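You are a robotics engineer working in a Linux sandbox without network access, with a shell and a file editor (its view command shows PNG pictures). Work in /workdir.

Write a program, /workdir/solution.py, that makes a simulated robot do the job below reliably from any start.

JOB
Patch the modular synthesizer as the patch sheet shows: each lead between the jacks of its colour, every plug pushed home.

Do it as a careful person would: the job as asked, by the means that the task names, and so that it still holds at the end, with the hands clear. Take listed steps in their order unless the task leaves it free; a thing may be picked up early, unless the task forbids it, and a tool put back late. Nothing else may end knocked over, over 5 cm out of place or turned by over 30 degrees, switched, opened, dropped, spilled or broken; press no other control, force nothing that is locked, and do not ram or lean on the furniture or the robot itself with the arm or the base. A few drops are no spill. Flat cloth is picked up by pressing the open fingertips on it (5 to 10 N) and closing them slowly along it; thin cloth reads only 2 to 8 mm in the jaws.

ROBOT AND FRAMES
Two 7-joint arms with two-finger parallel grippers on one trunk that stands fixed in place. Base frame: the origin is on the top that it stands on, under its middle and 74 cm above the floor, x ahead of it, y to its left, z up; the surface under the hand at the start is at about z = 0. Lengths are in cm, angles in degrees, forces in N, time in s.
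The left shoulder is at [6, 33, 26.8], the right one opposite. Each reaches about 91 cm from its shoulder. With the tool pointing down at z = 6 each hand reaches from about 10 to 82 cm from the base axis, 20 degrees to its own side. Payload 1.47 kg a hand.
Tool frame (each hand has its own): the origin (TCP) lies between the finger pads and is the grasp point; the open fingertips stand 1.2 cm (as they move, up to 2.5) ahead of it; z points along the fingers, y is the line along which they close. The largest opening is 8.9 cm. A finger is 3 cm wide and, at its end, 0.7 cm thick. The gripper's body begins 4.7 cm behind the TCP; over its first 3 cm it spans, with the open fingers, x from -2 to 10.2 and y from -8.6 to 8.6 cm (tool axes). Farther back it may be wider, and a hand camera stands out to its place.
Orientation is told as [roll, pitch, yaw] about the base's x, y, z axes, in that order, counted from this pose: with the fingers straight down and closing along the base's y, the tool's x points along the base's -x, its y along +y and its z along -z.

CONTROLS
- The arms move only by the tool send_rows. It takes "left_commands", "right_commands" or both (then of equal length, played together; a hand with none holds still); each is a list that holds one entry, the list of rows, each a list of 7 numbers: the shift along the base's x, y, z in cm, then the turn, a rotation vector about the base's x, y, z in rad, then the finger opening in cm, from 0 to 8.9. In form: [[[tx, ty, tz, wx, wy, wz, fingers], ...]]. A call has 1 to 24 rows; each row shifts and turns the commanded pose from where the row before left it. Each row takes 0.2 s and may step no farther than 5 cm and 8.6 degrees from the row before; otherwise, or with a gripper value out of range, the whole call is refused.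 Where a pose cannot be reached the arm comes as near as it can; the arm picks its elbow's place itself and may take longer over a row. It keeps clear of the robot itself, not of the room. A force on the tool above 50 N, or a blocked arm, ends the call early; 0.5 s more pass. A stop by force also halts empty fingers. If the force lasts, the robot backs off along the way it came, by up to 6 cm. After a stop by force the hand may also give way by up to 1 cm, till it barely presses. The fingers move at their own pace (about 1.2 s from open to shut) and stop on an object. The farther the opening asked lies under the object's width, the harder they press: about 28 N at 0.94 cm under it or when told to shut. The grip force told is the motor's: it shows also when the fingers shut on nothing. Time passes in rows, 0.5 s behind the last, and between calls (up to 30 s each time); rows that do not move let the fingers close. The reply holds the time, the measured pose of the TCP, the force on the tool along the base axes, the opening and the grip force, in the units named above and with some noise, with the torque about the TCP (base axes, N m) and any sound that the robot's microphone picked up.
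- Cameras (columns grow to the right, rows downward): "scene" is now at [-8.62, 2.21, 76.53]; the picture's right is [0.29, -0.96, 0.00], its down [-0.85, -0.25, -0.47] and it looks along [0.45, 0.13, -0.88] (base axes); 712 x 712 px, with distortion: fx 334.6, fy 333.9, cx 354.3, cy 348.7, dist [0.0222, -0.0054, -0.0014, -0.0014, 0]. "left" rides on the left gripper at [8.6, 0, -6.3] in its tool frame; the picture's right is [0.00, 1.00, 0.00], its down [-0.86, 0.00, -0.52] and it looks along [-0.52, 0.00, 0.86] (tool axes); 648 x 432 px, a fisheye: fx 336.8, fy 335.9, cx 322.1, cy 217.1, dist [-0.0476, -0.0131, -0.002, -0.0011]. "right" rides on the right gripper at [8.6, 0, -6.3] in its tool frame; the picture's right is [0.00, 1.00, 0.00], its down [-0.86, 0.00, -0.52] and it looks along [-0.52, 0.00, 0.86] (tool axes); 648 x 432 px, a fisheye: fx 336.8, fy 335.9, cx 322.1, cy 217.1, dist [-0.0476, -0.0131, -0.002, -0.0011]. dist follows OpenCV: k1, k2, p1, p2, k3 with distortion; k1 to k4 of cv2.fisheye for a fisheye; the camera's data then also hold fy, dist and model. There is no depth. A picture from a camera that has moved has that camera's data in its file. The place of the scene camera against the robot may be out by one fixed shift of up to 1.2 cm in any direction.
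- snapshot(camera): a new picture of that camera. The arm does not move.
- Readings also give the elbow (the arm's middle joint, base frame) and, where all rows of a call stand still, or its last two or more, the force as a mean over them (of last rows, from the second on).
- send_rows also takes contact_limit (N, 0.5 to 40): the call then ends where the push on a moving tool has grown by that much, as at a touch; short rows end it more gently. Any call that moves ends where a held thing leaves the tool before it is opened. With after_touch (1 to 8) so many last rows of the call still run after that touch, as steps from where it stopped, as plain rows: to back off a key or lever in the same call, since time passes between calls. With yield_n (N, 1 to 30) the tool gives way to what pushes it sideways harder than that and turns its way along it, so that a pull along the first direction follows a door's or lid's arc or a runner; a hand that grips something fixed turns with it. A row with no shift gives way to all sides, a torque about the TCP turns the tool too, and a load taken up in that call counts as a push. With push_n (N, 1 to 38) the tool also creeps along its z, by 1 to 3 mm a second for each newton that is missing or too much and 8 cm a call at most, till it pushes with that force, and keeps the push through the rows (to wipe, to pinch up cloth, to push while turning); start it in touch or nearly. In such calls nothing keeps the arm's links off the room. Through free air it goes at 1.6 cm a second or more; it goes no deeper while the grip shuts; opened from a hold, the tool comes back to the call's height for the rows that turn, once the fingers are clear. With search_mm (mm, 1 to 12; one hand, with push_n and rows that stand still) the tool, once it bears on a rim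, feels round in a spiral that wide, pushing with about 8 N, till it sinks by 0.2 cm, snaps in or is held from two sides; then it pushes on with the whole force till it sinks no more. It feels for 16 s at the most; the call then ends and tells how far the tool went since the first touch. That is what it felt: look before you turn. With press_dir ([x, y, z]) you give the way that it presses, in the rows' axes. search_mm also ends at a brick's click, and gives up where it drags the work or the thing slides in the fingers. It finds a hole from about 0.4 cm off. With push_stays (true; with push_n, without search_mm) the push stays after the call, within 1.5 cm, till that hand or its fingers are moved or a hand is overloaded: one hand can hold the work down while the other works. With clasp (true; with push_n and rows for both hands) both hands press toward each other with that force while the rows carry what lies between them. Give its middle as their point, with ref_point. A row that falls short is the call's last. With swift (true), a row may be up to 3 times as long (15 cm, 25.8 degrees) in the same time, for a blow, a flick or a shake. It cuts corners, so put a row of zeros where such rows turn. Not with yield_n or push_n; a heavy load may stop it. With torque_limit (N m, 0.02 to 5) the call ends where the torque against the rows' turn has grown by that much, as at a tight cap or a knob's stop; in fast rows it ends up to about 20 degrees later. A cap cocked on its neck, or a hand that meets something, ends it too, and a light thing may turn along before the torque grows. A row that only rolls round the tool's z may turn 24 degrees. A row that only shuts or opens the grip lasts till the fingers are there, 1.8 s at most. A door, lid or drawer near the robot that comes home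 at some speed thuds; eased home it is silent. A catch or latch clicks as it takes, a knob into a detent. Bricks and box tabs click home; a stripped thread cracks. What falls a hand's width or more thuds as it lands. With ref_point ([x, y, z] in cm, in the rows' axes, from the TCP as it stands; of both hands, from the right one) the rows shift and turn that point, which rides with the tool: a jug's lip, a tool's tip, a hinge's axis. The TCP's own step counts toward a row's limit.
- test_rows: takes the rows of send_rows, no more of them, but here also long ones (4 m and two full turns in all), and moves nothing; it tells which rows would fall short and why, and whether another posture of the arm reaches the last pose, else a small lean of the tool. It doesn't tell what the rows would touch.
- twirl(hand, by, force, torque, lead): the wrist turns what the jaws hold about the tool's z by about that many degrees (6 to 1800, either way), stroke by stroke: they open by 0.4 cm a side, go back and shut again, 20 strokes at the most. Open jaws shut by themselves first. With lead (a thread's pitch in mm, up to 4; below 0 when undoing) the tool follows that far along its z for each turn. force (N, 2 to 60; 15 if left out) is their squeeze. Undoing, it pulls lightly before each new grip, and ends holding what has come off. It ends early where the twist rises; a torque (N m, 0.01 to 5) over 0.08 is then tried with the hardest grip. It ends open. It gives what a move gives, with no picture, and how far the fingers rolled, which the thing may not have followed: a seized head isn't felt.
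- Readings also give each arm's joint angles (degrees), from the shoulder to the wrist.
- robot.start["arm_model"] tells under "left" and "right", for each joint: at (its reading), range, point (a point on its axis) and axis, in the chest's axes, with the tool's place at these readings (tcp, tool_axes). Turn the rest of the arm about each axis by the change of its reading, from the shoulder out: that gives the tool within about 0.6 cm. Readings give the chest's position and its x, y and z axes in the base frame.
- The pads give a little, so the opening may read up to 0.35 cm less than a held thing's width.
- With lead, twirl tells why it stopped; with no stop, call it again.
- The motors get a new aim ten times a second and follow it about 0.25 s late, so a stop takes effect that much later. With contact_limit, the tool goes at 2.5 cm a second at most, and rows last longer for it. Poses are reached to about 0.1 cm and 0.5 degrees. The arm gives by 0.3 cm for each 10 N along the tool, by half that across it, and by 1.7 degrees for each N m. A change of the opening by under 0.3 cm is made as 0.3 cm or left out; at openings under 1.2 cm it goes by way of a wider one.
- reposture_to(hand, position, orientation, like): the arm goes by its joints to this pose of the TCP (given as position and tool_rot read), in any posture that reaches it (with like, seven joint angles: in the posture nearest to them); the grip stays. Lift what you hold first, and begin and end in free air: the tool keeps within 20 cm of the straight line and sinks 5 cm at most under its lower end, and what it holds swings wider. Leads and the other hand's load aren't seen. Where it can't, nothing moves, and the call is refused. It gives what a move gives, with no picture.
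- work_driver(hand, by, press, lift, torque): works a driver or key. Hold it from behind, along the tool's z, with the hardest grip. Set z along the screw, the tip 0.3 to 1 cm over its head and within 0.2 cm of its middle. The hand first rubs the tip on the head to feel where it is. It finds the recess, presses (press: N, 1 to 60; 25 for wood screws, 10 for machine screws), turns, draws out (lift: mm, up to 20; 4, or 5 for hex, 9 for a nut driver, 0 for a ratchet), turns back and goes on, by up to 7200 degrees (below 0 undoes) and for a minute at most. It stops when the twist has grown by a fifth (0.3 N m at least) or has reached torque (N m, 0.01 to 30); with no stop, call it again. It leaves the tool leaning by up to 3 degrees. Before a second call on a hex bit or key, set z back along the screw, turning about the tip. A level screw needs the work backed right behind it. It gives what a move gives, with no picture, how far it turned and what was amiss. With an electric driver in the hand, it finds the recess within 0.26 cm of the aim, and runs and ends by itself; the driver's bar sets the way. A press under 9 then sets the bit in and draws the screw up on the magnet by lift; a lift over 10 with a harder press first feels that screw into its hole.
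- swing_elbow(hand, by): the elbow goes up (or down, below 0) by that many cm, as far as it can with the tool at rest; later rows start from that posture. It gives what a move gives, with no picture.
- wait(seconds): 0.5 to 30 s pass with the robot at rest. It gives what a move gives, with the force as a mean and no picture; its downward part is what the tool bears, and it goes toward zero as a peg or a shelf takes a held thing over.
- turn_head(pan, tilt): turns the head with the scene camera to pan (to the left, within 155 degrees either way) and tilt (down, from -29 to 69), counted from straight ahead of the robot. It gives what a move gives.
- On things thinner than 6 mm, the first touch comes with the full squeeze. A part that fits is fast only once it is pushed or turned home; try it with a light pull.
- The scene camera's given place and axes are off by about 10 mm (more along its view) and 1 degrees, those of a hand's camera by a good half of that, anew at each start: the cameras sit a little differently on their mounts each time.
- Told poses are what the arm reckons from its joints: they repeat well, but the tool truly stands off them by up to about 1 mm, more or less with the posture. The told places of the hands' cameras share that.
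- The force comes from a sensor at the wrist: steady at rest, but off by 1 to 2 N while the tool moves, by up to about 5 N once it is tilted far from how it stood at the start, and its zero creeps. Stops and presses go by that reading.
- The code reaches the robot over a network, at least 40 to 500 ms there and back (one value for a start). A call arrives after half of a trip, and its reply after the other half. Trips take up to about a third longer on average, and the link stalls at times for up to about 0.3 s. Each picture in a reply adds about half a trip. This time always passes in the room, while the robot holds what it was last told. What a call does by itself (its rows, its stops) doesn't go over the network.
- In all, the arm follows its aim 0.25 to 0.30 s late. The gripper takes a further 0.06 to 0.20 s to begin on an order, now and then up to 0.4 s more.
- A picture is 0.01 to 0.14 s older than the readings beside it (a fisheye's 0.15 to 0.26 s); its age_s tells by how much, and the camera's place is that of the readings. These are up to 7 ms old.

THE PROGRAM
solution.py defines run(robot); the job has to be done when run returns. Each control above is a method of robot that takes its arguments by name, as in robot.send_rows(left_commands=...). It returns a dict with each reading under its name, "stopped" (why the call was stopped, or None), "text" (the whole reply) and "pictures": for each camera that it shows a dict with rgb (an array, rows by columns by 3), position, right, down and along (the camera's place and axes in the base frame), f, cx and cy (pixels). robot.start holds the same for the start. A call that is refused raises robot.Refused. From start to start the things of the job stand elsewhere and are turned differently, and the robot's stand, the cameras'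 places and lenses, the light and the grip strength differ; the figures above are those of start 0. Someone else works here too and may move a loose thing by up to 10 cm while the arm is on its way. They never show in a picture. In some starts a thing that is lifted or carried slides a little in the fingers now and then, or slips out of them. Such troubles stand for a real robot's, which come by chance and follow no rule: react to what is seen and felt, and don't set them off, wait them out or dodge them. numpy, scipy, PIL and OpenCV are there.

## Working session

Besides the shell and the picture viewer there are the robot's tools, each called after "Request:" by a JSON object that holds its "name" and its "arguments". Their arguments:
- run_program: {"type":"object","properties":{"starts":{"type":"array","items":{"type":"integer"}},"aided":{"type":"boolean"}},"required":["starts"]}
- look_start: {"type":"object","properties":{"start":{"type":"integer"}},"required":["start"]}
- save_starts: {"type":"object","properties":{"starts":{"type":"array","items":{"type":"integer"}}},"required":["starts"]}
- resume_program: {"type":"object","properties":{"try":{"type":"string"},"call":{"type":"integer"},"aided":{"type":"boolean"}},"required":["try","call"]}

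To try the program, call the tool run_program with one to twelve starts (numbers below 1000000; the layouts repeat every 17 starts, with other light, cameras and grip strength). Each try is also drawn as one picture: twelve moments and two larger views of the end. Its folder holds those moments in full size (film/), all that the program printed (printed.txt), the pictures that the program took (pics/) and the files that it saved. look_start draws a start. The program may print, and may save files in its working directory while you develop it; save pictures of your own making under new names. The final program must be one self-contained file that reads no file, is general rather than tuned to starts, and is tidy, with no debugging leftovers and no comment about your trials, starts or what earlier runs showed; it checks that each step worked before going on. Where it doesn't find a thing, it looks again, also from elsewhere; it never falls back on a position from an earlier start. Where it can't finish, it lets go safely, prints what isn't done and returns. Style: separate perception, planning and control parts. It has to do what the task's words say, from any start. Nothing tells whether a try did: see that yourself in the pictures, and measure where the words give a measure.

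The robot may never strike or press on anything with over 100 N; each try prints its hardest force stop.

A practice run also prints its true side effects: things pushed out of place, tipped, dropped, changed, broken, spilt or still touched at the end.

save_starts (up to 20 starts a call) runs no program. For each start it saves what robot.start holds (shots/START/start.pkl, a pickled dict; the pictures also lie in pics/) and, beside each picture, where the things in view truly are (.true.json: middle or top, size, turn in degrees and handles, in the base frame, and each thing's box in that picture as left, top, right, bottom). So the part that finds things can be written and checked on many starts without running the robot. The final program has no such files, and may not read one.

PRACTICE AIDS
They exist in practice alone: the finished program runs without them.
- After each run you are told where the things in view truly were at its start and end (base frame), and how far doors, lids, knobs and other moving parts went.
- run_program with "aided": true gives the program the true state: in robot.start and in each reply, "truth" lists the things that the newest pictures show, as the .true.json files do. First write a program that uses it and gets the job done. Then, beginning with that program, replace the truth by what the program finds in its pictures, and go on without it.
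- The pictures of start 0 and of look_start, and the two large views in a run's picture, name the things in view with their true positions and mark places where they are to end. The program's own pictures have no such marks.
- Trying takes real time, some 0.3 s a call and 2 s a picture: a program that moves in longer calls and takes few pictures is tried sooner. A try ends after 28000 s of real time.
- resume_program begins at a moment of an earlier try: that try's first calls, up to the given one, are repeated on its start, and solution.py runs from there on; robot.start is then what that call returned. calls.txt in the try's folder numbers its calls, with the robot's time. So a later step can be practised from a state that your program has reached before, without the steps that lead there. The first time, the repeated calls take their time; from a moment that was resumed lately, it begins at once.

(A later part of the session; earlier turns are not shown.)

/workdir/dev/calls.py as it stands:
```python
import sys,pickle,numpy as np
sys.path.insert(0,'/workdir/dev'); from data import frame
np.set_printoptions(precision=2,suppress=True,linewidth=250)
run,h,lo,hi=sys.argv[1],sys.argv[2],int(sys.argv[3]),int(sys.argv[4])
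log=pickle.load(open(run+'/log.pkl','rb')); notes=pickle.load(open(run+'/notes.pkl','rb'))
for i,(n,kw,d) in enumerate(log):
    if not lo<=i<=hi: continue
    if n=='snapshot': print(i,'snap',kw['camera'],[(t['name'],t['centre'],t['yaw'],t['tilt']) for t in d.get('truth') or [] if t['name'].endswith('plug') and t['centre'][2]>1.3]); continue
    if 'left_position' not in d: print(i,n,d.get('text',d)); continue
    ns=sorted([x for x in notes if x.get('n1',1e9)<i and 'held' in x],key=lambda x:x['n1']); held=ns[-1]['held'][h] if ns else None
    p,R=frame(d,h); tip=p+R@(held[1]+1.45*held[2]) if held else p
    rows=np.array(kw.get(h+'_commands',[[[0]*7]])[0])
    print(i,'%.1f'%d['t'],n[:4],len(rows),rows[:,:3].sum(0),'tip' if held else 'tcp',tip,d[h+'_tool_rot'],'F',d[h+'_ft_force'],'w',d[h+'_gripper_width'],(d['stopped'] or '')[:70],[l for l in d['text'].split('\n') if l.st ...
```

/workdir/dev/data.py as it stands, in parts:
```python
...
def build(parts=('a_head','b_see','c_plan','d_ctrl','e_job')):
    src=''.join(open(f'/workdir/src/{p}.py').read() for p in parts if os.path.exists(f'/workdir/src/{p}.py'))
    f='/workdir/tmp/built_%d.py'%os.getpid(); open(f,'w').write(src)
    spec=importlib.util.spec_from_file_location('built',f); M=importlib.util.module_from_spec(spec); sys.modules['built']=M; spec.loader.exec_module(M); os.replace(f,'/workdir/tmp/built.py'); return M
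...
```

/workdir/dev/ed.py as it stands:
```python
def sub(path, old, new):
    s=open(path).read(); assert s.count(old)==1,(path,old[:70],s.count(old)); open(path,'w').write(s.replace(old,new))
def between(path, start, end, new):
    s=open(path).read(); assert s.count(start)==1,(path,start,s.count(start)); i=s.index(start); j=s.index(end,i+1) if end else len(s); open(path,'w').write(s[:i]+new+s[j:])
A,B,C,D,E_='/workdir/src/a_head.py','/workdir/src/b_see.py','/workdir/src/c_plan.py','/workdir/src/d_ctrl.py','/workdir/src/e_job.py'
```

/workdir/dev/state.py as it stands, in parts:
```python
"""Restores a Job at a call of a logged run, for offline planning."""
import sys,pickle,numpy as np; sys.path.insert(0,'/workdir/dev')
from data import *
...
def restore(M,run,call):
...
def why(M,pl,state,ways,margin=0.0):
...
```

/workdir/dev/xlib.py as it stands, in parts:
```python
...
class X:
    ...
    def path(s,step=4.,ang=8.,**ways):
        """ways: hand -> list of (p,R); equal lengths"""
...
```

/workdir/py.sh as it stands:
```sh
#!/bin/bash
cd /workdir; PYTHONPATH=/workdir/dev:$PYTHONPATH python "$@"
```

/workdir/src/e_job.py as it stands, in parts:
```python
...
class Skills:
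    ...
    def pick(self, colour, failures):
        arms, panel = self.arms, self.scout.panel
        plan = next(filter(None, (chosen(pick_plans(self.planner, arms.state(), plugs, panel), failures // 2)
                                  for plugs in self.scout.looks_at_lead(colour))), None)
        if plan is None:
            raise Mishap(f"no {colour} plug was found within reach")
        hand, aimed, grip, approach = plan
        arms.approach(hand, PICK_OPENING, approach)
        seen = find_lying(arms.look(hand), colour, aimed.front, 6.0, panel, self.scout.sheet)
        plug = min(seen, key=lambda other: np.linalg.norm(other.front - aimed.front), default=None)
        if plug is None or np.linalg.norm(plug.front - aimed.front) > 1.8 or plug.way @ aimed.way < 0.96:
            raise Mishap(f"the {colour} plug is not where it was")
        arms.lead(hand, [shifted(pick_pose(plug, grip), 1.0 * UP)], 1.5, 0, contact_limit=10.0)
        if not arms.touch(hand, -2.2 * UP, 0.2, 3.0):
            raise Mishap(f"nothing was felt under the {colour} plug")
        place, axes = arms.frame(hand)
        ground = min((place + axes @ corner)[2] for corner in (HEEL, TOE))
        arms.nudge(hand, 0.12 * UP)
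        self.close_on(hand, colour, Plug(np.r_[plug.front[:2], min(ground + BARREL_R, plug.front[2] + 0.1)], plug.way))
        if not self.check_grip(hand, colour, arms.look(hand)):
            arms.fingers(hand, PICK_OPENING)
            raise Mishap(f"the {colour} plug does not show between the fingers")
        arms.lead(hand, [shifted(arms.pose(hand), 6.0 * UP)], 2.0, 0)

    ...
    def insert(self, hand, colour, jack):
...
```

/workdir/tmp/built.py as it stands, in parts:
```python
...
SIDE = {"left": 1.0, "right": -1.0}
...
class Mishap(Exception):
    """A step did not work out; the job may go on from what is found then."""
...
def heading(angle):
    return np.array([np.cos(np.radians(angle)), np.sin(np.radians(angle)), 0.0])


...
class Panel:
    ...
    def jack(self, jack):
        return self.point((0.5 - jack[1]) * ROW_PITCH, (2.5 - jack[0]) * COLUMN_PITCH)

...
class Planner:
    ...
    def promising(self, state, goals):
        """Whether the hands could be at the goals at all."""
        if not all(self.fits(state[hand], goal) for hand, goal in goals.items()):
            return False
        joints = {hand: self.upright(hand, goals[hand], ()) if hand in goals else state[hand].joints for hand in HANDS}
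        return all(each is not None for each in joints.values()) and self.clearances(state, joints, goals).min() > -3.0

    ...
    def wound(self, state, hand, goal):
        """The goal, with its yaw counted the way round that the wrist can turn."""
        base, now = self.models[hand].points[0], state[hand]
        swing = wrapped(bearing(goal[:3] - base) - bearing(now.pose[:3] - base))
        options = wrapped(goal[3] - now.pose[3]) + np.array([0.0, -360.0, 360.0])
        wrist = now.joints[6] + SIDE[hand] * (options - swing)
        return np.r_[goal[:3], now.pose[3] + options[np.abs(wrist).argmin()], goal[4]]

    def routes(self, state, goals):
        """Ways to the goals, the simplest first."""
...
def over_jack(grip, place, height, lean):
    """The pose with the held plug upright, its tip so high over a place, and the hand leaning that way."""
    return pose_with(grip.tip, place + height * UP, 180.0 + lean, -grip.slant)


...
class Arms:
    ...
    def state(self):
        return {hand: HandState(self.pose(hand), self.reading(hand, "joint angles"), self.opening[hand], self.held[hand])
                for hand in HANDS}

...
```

```bash
cd /workdir; python - <<'EOF'
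import sys; sys.path.insert(0,'/workdir/dev')
from ed import *
sub(E_,'''            raise Mishap(f"the {colour} plug is not where it was")
''','''            del self.scout.last_seen[colour]
            raise Mishap(f"the {colour} plug is not where it was")
''')
EOF
cat > tmp/t154.py <<'EOF'
from state import *
M=build(); job,log,notes=restore(M,'runs/041_start154',91); a=job.arms; pl=job.planner; st=a.state()
for h in M.HANDS: print(h,st[h].pose,st[h].joints)
print(job.scout.panel.middle)
place=job.scout.panel.jack((2,1)); hand='right'; partner='left'; grip=st[hand].held
for lean in (15,30,0,45):
  for way,out in ((90.0, 30.0), (90.0, 50.0)):
    goals={hand:M.over_jack(grip,place,M.STAGE_HEIGHT,M.SIDE[hand]*lean),partner:M.over_jack(st[partner].held,place+17*M.heading(way),10.,out)}
    g={h:pl.wound(st,h,x) for h,x in goals.items()}
    print(lean,pl.promising(st,goals),g)
    if lean==15:
      for ways in pl.routes(st,g): print('    ',why(M,pl,st,ways,0.2))
EOF
./py.sh tmp/t154.py; python dev/notes.py runs/041_start154 58 128 | cut -c1-200 | grep -v search_pose
```

```text
left [33.  -0.2 46.4  0.   0.1] [   2.1   -5.6   44.6   81.7    4.1  102.2 -132.5]
right [ 36.5  -1.4  19.6 109.7 -71.2] [ 18.    4.8  -1.5 137.6  75.7  77.3  38.7]
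[19.3 32.8  5.3]
15 True {'right': array([ 18.9,  35.3,  17.2, 165. , -33. ]), 'left': array([ 18.7,  53.4,  20.2, 210. , -32.8])}
     clear row 26/29 idx 369 (tool 54) -0.7 [ 19.3  51.4  21.2 201.9 -31.5] [-73.7 -25.1  28.2 141.4  -3.   89.1 -28. ]
     clear row 5/38 idx 370 (tool 54) -2.7 [30.8  8.1 46.4 32.3 -5. ] [  -3.9  -26.3   35.2   97.2   10.8  102.1 -116.5]
     clear row 6/41 idx 370 (tool 54) -2.7 [30.8  8.1 52.4 32.3 -5. ] [  -5.3  -18.6   37.8   80.4    7.6  112.  -113.4]
     ik left row 5/48 [33.  -0.2 57.6  0.   0.1] [  14.2   13.8   52.4   47.8  -12.9  122.9 -121.2]
     clear row 27/29 idx 369 (tool 54) -0.7 [ 19.1  52.8  20.6 207.6 -32.4] [-70.7 -19.6  22.5 139.3  -5.1  89.  -22.3]
     clear row 11/29 idx 370 (tool 54) -3.4 [ 27.5  26.6  39.4  80.8 -12.5] [-16.7 -51.9  23.5 126.3   6.1 100.7 -99.3]
     clear row 5/34 idx 370 (tool 54) -3.1 [31.3 11.3 44.3 24.7 -3.8] [  -3.3  -30.7   29.8  105.2   12.1   99.3 -129.8]
     clear row 3/53 idx 370 (tool 54) -2.9 [ 36.5  -1.4  19.6 109.7 -71.2] [ 18.    4.8  -1.5 137.6  75.7  77.3  38.7]
     clear row 3/54 idx 370 (tool 54) -2.9 [33.  -0.2 46.4  0.   0.1] [   2.1   -5.6   44.6   81.7    4.1  102.2 -132.5]
     clear row 1/69 idx 370 (tool 54) -3.2 [ 36.5  -1.4  19.6 109.7 -71.2] [ 18.    4.8  -1.5 137.6  75.7  77.3  38.7]
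     clear row 9/69 idx 171 (tool 54) -0.6 [33.  -0.2 46.4  0.   0.1] [   2.1   -5.6   44.6   81.7    4.1  102.2 -132.5]
15 True {'right': array([ 18.9,  35.3,  17.2, 165. , -33. ]), 'left': array([ 18.4,  53.8,  20.2, 230. , -32.8])}
     clear row 28/32 idx 369 (tool 54) -0.1 [ 19.4  50.1  22.  214.1 -30.5] [-75.2 -26.3  26.6 140.5   1.5  92.3 -20.2]
     clear row 5/41 idx 370 (tool 54) -2.6 [31.   7.3 46.4 31.7 -4.4] [  -3.6  -24.7   36.1   95.9   10.7  102.  -115.7]
     clear row 6/44 idx 370 (tool 54) -2.6 [31.   7.3 52.4 31.7 -4.4] [  -4.6  -16.7   38.9   78.9    7.   112.1 -112.1]
     ik left row 5/51 [33.  -0.2 57.6  0.   0.1] [  14.2   13.8   52.4   47.8  -12.9  122.9 -121.2]
     clear row 30/33 idx 369 (tool 54) -0.1 [ 19.4  52.   21.3 222.3 -31.7] [-73.  -19.5  20.8 137.5   0.1  91.8 -12.9]
     clear row 12/33 idx 370 (tool 54) -3.1 [ 27.7  25.5  39.7  84.3 -11.9] [-17.2 -50.5  24.8 124.4   7.2 101.9 -94.7]
     clear row 5/35 idx 370 (tool 54) -3.2 [31.3 11.4 44.3 27.1 -3.8] [  -3.7  -30.8   30.   105.2   12.1   99.5 -127.6]
     clear row 3/56 idx 370 (tool 54) -2.8 [ 36.5  -1.4  19.6 109.7 -71.2] [ 18.    4.8  -1.5 137.6  75.7  77.3  38.7]
     clear row 3/57 idx 370 (tool 54) -2.9 [33.  -0.2 46.4  0.   0.1] [   2.1   -5.6   44.6   81.7    4.1  102.2 -132.5]
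     clear row 1/72 idx 370 (tool 54) -3.2 [ 36.5  -1.4  19.6 109.7 -71.2] [ 18.    4.8  -1.5 137.6  75.7  77.3  38.7]
     clear row 9/72 idx 171 (tool 54) -0.6 [33.  -0.2 46.4  0.   0.1] [   2.1   -5.6   44.6   81.7    4.1  102.2 -132.5]
30 True {'right': array([ 18.8,  34.9,  17.2, 150. , -33. ]), 'left': array([ 18.7,  53.4,  20.2, 210. , -32.8])}
30 True {'right': array([ 18.8,  34.9,  17.2, 150. , -33. ]), 'left': array([ 18.4,  53.8,  20.2, 230. , -32.8])}
0 False {'right': array([ 19. ,  35.7,  17.2, 180. , -33. ]), 'left': array([ 18.7,  53.4,  20.2, 210. , -32.8])}
0 False {'right': array([ 19. ,  35.7,  17.2, 180. , -33. ]), 'left': array([ 18.4,  53.8,  20.2, 230. , -32.8])}
45 True {'right': array([ 18.5,  34.6,  17.2, 135. , -33. ]), 'left': array([ 18.7,  53.4,  20.2, 210. , -32.8])}
45 True {'right': array([ 18.5,  34.6,  17.2, 135. , -33. ]), 'left': array([ 18.4,  53.8,  20.2, 230. , -32.8])}
58 68 t142+23 take_other_end (,right,red) -> None
58 60 t142+7 hang (,right) -> None
61 66 t155+5 sight (,left,red) -> Pl[30.52  2.52 14.14][-0.01 -0.05 -1.  ]
62 62 t155+0 find_hanging (,red) -> Pl[29.85  1.84 13.61][-0.   -0.11 -0.99]
64 64 t157+0 find_hanging (,red) -> Pl[30.54  2.59 14.3 ][-0.05 -0.15 -0.99]
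64 64 t157+0 triangulate (red) -> Pl[30.5   2.42 14.2 ][-0.04 -0.13 -0.99]
66 66 t160+0 find_hanging (,red) -> Pl[29.89  1.87 13.67][-0.01 -0.12 -0.99]
66 66 t160+0 triangulate (red) -> Pl[30.5   2.41 14.15][-0.03 -0.14 -0.99]
68 72 t165+8 let_go (,right) -> None
72 80 t173+12 take_other_end (,left,red) -> Mishap('the right hand cannot get at the free red plug')
72 74 t173+4 hang (,left) -> None
75 80 t180+5 sight (,right,red) -> Pl[30.23 -1.7  17.94][ 0.14 -0.64 -0.75]
76 76 t180+0 find_hanging (,red) -> Pl[29.89 -0.86 17.71][-0.06 -0.16 -0.99]
78 78 t182+0 find_hanging (,red) -> Pl[30.32 -1.69 18.12][-0.16 -0.38 -0.91]
78 78 t182+0 triangulate (red) -> Pl[30.18 -1.67 17.92][ 0.12 -0.63 -0.77]
80 80 t185+0 find_hanging (,red) -> Pl[30.21 -1.69 17.81][ 0.1  -0.53 -0.84]
80 80 t185+0 triangulate (red) -> Pl[30.23 -1.7  17.94][ 0.14 -0.64 -0.75]
80 91 t185+24 take_other_end (,left,red) -> None
80 83 t185+10 hang (,left) -> None
84 89 t199+5 sight (,right,red) -> Pl[35.07  1.72 17.76][-0.33  0.53 -0.78]
85 85 t199+0 find_hanging (,red) -> Pl[35.04  2.28 17.86][-0.33  0.55 -0.77]
87 87 t202+0 find_hanging (,red) -> Pl[34.72  2.16 17.9 ][-0.36  0.57 -0.74]
87 87 t202+0 triangulate (red) -> Pl[35.13  1.63 17.73][-0.33  0.53 -0.78]
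89 89 t204+0 find_hanging (,red) -> Pl[35.    2.26 17.86][-0.33  0.54 -0.78]
89 89 t204+0 triangulate (red) -> Pl[35.07  1.72 17.76][-0.33  0.53 -0.78]
91 91 t209+0 insert (,right,red,(2,1)) -> Mishap('the right hand cannot get the red plug to its jack')
91 91 t209+0 insert (,right,red,(2,1)) -> Mishap('the right hand cannot get the red plug to its jack')
91 91 t209+0 insert (,right,red,(2,1)) -> Mishap('the right hand cannot get the red plug to its jack')
91 96 t209+44 let_go (,right) -> None
96 104 t253+18 take_other_end (,left,red) -> Mishap('the right hand cannot get at the free red plug')
96 98 t253+10 hang (,left) -> None
99 104 t266+5 sight (,right,red) -> Pl[35.9   1.73 18.06][ 0.3   0.61 -0.73]
100 100 t266+0 find_hanging (,red) -> Pl[35.81  2.27 18.13][ 0.32  0.54 -0.77]
102 102 t268+0 find_hanging (,red) -> Pl[35.7  2.  18.1][ 0.33  0.58 -0.74]
102 102 t268+0 triangulate (red) -> Pl[35.85  1.78 18.07][ 0.3   0.61 -0.73]
104 104 t271+0 find_hanging (,red) -> Pl[35.78  2.52 18.18][ 0.3   0.62 -0.73]
104 104 t271+0 triangulate (red) -> Pl[35.9   1.73 18.06][ 0.3   0.61 -0.73]
104 113 t271+15 take_other_end (,left,red) -> Mishap('the right hand cannot get at the free red plug')
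104 107 t271+7 hang (,left) -> None
108 113 t281+5 sight (,right,red) -> Pl[35.85  1.78 18.05][ 0.3   0.62 -0.73]
109 109 t281+0 find_hanging (,red) -> Pl[35.98  2.33 18.22][ 0.3   0.61 -0.73]
111 111 t284+0 find_hanging (,red) -> Pl[35.76  2.   18.11][ 0.3   0.61 -0.73]
111 111 t284+0 triangulate (red) -> Pl[35.86  1.76 18.06][ 0.3   0.62 -0.72]
113 113 t286+0 find_hanging (,red) -> Pl[35.93  2.37 18.21][ 0.3   0.62 -0.72]
113 113 t286+0 triangulate (red) -> Pl[35.85  1.78 18.05][ 0.3   0.62 -0.73]
113 124 t286+21 take_other_end (,left,red) -> None
113 116 t286+8 hang (,left) -> None
117 122 t297+5 sight (,right,red) -> Pl[37.77  5.94 17.94][-0.36  0.56 -0.75]
118 118 t297+0 find_hanging (,red) -> Pl[37.83  6.96 18.28][-0.32  0.7  -0.65]
120 120 t299+0 find_hanging (,red) -> Pl[37.56  6.49 18.13][-0.39  0.66 -0.65]
120 120 t299+0 triangulate (red) -> Pl[37.76  5.98 17.95][-0.35  0.54 -0.77]
122 122 t302+0 find_hanging (,red) -> Pl[37.86  6.55 18.1 ][-0.37  0.55 -0.75]
122 122 t302+0 triangulate (red) -> Pl[37.77  5.94 17.94][-0.36  0.56 -0.75]
124 128 t307+12 let_go (,left) -> None
128 133 t319+11 lay_down (,right) -> None
```

```bash
cd /workdir; python dev/notes.py runs/041_start153 41 363 | cut -c1-200 | grep -v "search_pose\|press"; ./py.sh dev/calls.py runs/041_start153 right 44 70 | cut -c1-170;  ./py.sh dev/calls.py runs/041_start153 left 272 290 | cut -c1-170
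```

```text
41 41 t82+0 lying_plugs (,,red) -> ()
41 41 t82+0 lying_plugs (,,yellow) -> ()
41 41 t82+0 lying_plugs (,,green) -> (Pl[18.29 -1.93  1.05][-1.   -0.03 -0.  ],Pl[18.39 -5.93  1.05][-1.   -0.03 -0.  ])
41 41 t82+0 lying_plugs (,,blue) -> (Pl[ 20.13 -10.72   1.05][-0.99 -0.11  0.  ],Pl[ 19.72 -14.05   1.05][-1.    0.07  0.  ])
41 41 t82+0 lying_plugs (,,purple) -> (Pl[ 18.59 -18.06   1.05][-1.   -0.08 -0.  ],Pl[ 18.7  -21.91   1.05][-1.    0.05  0.  ])
48 48 t96+0 barrel_ends (,blue) -> (0.00,0.46)
49 59 t98+24 take_other_end (,right,blue) -> None
49 51 t98+10 hang (,right) -> None
52 57 t111+5 sight (,left,blue) -> Pl[29.64 -9.04 16.69][ 0.01 -0.01 -1.  ]
53 53 t111+0 find_hanging (,blue) -> Pl[29.13 -9.5  16.42][-0.03 -0.08 -1.  ]
55 55 t114+0 find_hanging (,blue) -> Pl[29.6  -9.27 16.75][-0.1  -0.37 -0.92]
55 55 t114+0 triangulate (blue) -> Pl[29.66 -9.08 16.72][ 0.02 -0.05 -1.  ]
57 57 t117+0 find_hanging (,blue) -> Pl[28.81 -9.72 16.13][ 0.02 -0.02 -1.  ]
57 57 t117+0 triangulate (blue) -> Pl[29.66 -9.08 16.69][ 0.02 -0.04 -1.  ]
59 127 t122+99 insert (,right,blue,(5,0)) -> Mishap('the pin did not find its jack')
61 61 t125+0 barrel_ends (,blue) -> (0.04,-0.04)
61 127 t125+96 enter (,right) -> Mishap('the pin did not find its jack')
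128 229 t224+153 insert (,right,blue,(5,0)) -> Mishap('the right hand missed the blue plug')
130 130 t225+0 barrel_ends (,blue) -> (0.02,-0.18)
130 185 t225+79 enter (,right) -> None
185 229 t304+72 push_home (,right,blue) -> Mishap('the right hand missed the blue plug')
230 243 t379+23 take_other_end (,left,blue) -> Mishap('the right hand cannot get at the free blue plug')
230 233 t379+10 hang (,left) -> None
234 243 t391+11 sight (,right,blue) -> Pl[ 31.75 -13.51  18.54][ 0.66 -0.04 -0.75]
235 235 t391+0 find_hanging (,blue) -> Pl[ 31.58 -12.55  18.38][ 0.64  0.15 -0.75]
237 237 t394+0 find_hanging (,blue) -> Pl[ 31.83 -13.56  18.43][ 0.64 -0.07 -0.77]
237 237 t394+0 triangulate (blue) -> Pl[ 31.96 -13.71  18.7 ][ 0.74 -0.16 -0.66]
239 239 t396+0 find_hanging (,blue) -> Pl[ 31.89 -13.8   18.66][ 0.69 -0.08 -0.72]
239 239 t396+0 triangulate (blue) -> Pl[ 31.84 -13.6   18.53][ 0.71 -0.14 -0.69]
241 241 t399+0 find_hanging (,blue) -> Pl[ 31.54 -13.41  18.5 ][ 0.72 -0.13 -0.68]
241 241 t399+0 triangulate (blue) -> Pl[ 31.72 -13.49  18.5 ][ 0.65 -0.04 -0.76]
243 243 t402+0 find_hanging (,blue) -> Pl[ 31.85 -13.83  18.73][ 0.64  0.03 -0.77]
243 243 t402+0 triangulate (blue) -> Pl[ 31.75 -13.51  18.54][ 0.66 -0.04 -0.75]
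243 254 t402+25 take_other_end (,left,blue) -> None
243 246 t402+12 hang (,left) -> None
247 252 t418+5 sight (,right,blue) -> Pl[36.31 -9.63 18.3 ][-0.23  0.68 -0.7 ]
248 248 t418+0 find_hanging (,blue) -> Pl[36.04 -8.94 18.46][-0.21  0.63 -0.75]
250 250 t420+0 find_hanging (,blue) -> Pl[35.87 -9.23 18.42][-0.19  0.66 -0.73]
250 250 t420+0 triangulate (blue) -> Pl[36.26 -9.58 18.32][-0.23  0.68 -0.69]
252 252 t423+0 find_hanging (,blue) -> Pl[35.95 -8.59 18.59][-0.23  0.69 -0.69]
252 252 t423+0 triangulate (blue) -> Pl[36.31 -9.63 18.3 ][-0.23  0.68 -0.7 ]
254 272 t427+34 insert (,right,blue,(5,0)) -> None
258 258 t438+0 barrel_ends (,blue) -> (0.04,-0.06)
258 264 t438+11 enter (,right) -> None
264 270 t449+7 push_home (,right,blue) -> None
270 272 t456+6 withdraw (,right,(5,0)) -> None
272 328 t461+84 insert (,left,blue,(3,1)) -> Mishap('the pin met nothing at the panel')
274 274 t463+0 barrel_ends (,blue) -> (-0.60,-0.10)
274 328 t463+82 enter (,left) -> Mishap('the pin met nothing at the panel')
329 361 t548+46 insert (,left,blue,(3,1)) -> None
331 331 t549+0 barrel_ends (,blue) -> (0.58,0.10)
331 352 t549+30 enter (,left) -> None
352 359 t579+11 push_home (,left,blue) -> None
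359 361 t590+4 withdraw (,left,(3,1)) -> None
44 91.1 send 5 [ 0.09  0.1  -4.06] tcp [ 23.6  -10.21   4.07] [-0.3, 60.3, 6.4] F [0.2, -0.5, 0.0] w 2.48  
45 93.3 send 11 [ 0.   0.  -2.2] tcp [ 23.62 -10.19   3.02] [-0.3, 60.3, 6.5] F [0.0, -0.7, 1.1] w 2.48 stopped in row 7 (right hand): the force on the tool changed by as
46 94.4 send 2 [0.   0.   0.12] tcp [ 23.65 -10.28   3.12] [-0.3, 60.2, 6.4] F [0.2, -0.5, 0.2] w 2.48  
47 96.0 send 1 [0. 0. 0.] tcp [ 23.62 -10.2    3.11] [-0.3, 60.2, 6.4] F [0.0, -0.6, 0.0] w 1.12  
48 snap right []
49 98.1 send 5 [0. 0. 6.] tip [ 18.72 -10.78   7.13] [-0.3, 60.2, 6.4] F [0.4, -0.5, -0.2] w 1.12  
50 103.3 send 21 [ 6.38  0.   37.33] tip [30.17 -9.58 41.23] [0.4, -0.2, -96.6] F [0.0, 0.1, 0.1] w 1.12  
51 107.8 send 19 [ 2.94 -0.32 -0.03] tip [ 33.63 -10.71  41.2 ] [-0.4, 0.0, 159.8] F [0.1, 0.1, 0.1] w 1.12  
52 111.3 send 1 [0 0 0] tip [ 33.63 -10.71  41.19] [-0.4, 0.0, 159.8] F [0.0, 0.0, -0.1] w 1.12  
53 snap left [('blue plug', [32.5, -10.3, 43.6], 59.0, 15), ('blue plug', [29.6, -9.1, 17.8], -140.0, 2)]
54 113.8 send 1 [0 0 0] tip [ 33.62 -10.7   41.19] [-0.4, 0.0, 159.9] F [0.1, 0.1, 0.1] w 1.12  
55 snap left [('blue plug', [32.5, -10.3, 43.6], 59.0, 15), ('blue plug', [29.6, -9.1, 17.8], -140.0, 2)]
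56 116.7 send 1 [0 0 0] tip [ 33.63 -10.71  41.19] [-0.4, 0.0, 159.8] F [0.0, 0.3, 0.0] w 1.12  
57 snap left [('blue plug', [32.6, -10.3, 43.6], 59.0, 15), ('blue plug', [29.6, -9.1, 17.8], -140.0, 2)]
58 120.2 send 1 [0 0 0] tip [ 33.62 -10.71  41.19] [-0.4, 0.0, 159.9] F [0.0, 0.2, 0.0] w 1.12  
59 121.8 send 1 [0 0 0] tip [ 33.63 -10.7   41.19] [-0.4, 0.0, 159.9] F [-0.1, 0.3, 0.0] w 1.12  
60 125.1 send 12 [ -4.52  18.59 -29.36] tip [26.57  8.65 12.21] [0.3, -29.4, 164.9] F [0.2, 0.0, 0.1] w 1.12  
61 snap right [('blue plug', [26.7, 8.6, 14.8], 64.0, 14), ('blue plug', [26.4, 25.5, 17.8], -165.0, 2)]
62 128.1 send 6 [-0.14 -0.68 -6.03] tip [26.39  8.    6.18] [-0.1, -29.8, 165.0] F [0.2, 0.2, 0.1] w 1.12  
63 129.3 send 2 [ 0.04 -0.03 -0.5 ] tip [26.43  7.88  5.73] [0.0, -29.8, 165.0] F [0.0, 0.1, 0.5] w 1.12  
64 131.6 send 10 [ 0.   0.  -1.5] tip [26.45  7.99  5.06] [0.0, -29.8, 165.0] F [0.4, -0.2, 1.2] w 1.12 stopped in row 8 (right hand): the force on the tool changed by as
65 132.7 send 2 [0.  0.  0.5] tip [26.44  7.96  5.58] [0.0, -29.8, 165.0] F [0.0, 0.2, 0.3] w 1.12  
66 133.9 send 2 [0.07 0.72 0.06] tip [26.57  8.68  5.58] [-0.1, -29.8, 165.0] F [-0.1, 0.2, 0.2] w 1.08  
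67 135.9 send 10 [ 0.   0.  -1.5] tip [26.61  8.64  5.15] [0.0, -29.8, 165.0] F [0.3, 0.4, 0.9] w 1.08 stopped in row 7 (right hand): the force on the tool changed by as 
68 137.0 send 2 [0.  0.  0.5] tip [26.68  8.59  5.72] [-0.1, -29.8, 165.0] F [0.3, 0.3, 0.3] w 1.08  
69 138.2 send 2 [ 0.1   0.01 -0.04] tip [26.76  8.63  5.62] [-0.1, -29.8, 165.0] F [0.1, 0.1, 0.3] w 1.08  
70 140.1 send 10 [ 0.   0.  -1.5] tip [26.72  8.6   5.18] [0.0, -29.8, 165.0] F [0.2, -0.1, 1.1] w 1.08 stopped in row 6 (right hand): the force on the tool changed by as
272 461.4 send 1 [0 0 0] tip [26.66 25.57 15.15] [0.2, -32.8, -150.1] F [-0.5, 0.0, -0.2] w 1.12  
273 463.0 send 4 [-4.2  -6.3  -2.97] tip [22.27 19.7  12.17] [-0.2, -33.0, -165.0] F [-0.4, 0.1, 0.0] w 1.12  
274 snap left [('blue plug', [26.6, 8.7, 6.4], 65.0, 1), ('blue plug', [22.2, 19.7, 14.7], -179.0, 1)]
275 465.6 send 5 [ 0.17 -0.78 -5.37] tip [22.44 18.9   6.22] [-0.2, -33.0, -164.9] F [-0.6, 0.3, -0.1] w 1.12  
276 466.8 send 2 [ 0.    0.03 -0.57] tip [22.41 18.91  5.64] [-0.2, -33.0, -165.0] F [-0.7, 0.4, -0.1] w 1.12  
277 469.5 send 10 [ 0.   0.  -1.5] tip [22.45 18.91  4.58] [-0.2, -33.0, -165.0] F [-0.7, 0.3, 1.3] w 1.12 stopped in row 10 (left hand): the force on the tool changed by
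278 470.7 send 2 [0.  0.  0.5] tip [22.44 18.93  5.05] [-0.2, -33.0, -164.9] F [-0.6, 0.1, -0.1] w 1.12  
279 472.1 send 3 [-1.56  0.39  0.11] tip [20.87 19.31  5.14] [-0.2, -33.0, -165.0] F [-0.5, 0.3, -0.1] w 1.12  
280 474.1 send 10 [ 0.   0.  -1.5] tip [20.95 19.29  4.59] [-0.2, -33.0, -165.0] F [-0.3, 0.2, 1.0] w 1.12 stopped in row 7 (left hand): the force on the tool changed by 
281 475.3 send 2 [0.  0.  0.5] tip [22.27 19.62  5.61] [-0.2, -32.9, -165.0] F [-0.5, 0.1, -0.2] w 1.12  
282 476.4 send 2 [0.16 0.03 0.03] tip [22.37 19.63  5.6 ] [-0.2, -33.0, -165.0] F [-0.5, 0.1, -0.2] w 1.12  
283 478.5 send 10 [ 0.   0.  -1.5] tip [22.49 19.64  5.08] [-0.2, -33.0, -165.0] F [-0.3, 0.3, 1.1] w 1.12 stopped in row 6 (left hand): the force on the tool changed by 
284 479.6 send 2 [0.  0.  0.5] tip [22.45 19.64  5.57] [-0.2, -33.0, -165.0] F [-0.4, 0.1, -0.3] w 1.12  
285 480.8 send 2 [-0.34 -0.08  0.07] tip [22.06 19.52  5.65] [-0.2, -33.0, -164.9] F [-0.4, 0.2, -0.2] w 1.12  
286 482.8 send 10 [ 0.   0.  -1.5] tip [22.11 19.48  5.07] [-0.2, -33.0, -164.9] F [-0.5, 0.3, 1.0] w 1.12 stopped in row 6 (left hand): the force on the tool changed by 
287 484.0 send 2 [0.  0.  0.5] tip [22.1 19.5  5.6] [-0.2, -32.9, -164.9] F [-0.5, 0.3, -0.1] w 1.12  
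288 485.2 send 2 [0.49 0.19 0.04] tip [22.54 19.68  5.59] [-0.2, -33.0, -165.0] F [-0.5, 0.2, -0.1] w 1.12  
289 487.2 send 10 [ 0.   0.  -1.5] tip [22.62 19.65  5.07] [-0.2, -33.0, -165.0] F [-0.5, 0.2, 1.0] w 1.12 stopped in row 6 (left hand): the force on the tool changed by 
290 488.3 send 2 [0.  0.  0.5] tip [22.59 19.69  5.54] [-0.2, -33.0, -165.0] F [-0.6, 0.2, -0.2] w 1.12  
```

```bash
cd /workdir && ls && ls src dev && wc -l src/* && cat build.sh && cat dev/allplans.sh
```

```text
build.sh
dev
pics
py.sh
runs
shots
solution.py
src
start0
tmp
dev:
allplans.sh
calls.py
cam.py
data.py
e1.py
e2.py
e3.py
e4.py
e5.py
e6.py
e7.py
e8.py
ed.py
fake.py
faults.py
faults2.py
grips.py
hangs.py
hook.py
kin.py
mont.py
moved.py
notes.py
panels.py
plansim.py
presses.py
replay.py
resume.py
state.py
x1.py
xlib.py

src:
a_head.py
b_see.py
c_plan.py
d_ctrl.py
e_job.py
  169 src/a_head.py
  485 src/b_see.py
  586 src/c_plan.py
  174 src/d_ctrl.py
  554 src/e_job.py
 1968 total
#!/bin/bash
cd /workdir; cat src/a_head.py src/b_see.py src/c_plan.py src/d_ctrl.py src/e_job.py "$@" > solution.py && python -c "import ast;ast.parse(open('solution.py').read())" && wc -l solution.py
cd /workdir; timeout 550 python dev/plansim.py 0 1 2 3 4 5 6 7 8 > tmp/p1.txt 2>&1 & sleep 3; timeout 550 python dev/plansim.py 9 10 11 12 13 14 15 16 > tmp/p2.txt 2>&1; wait; cat tmp/p1.txt tmp/p2.txt
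```

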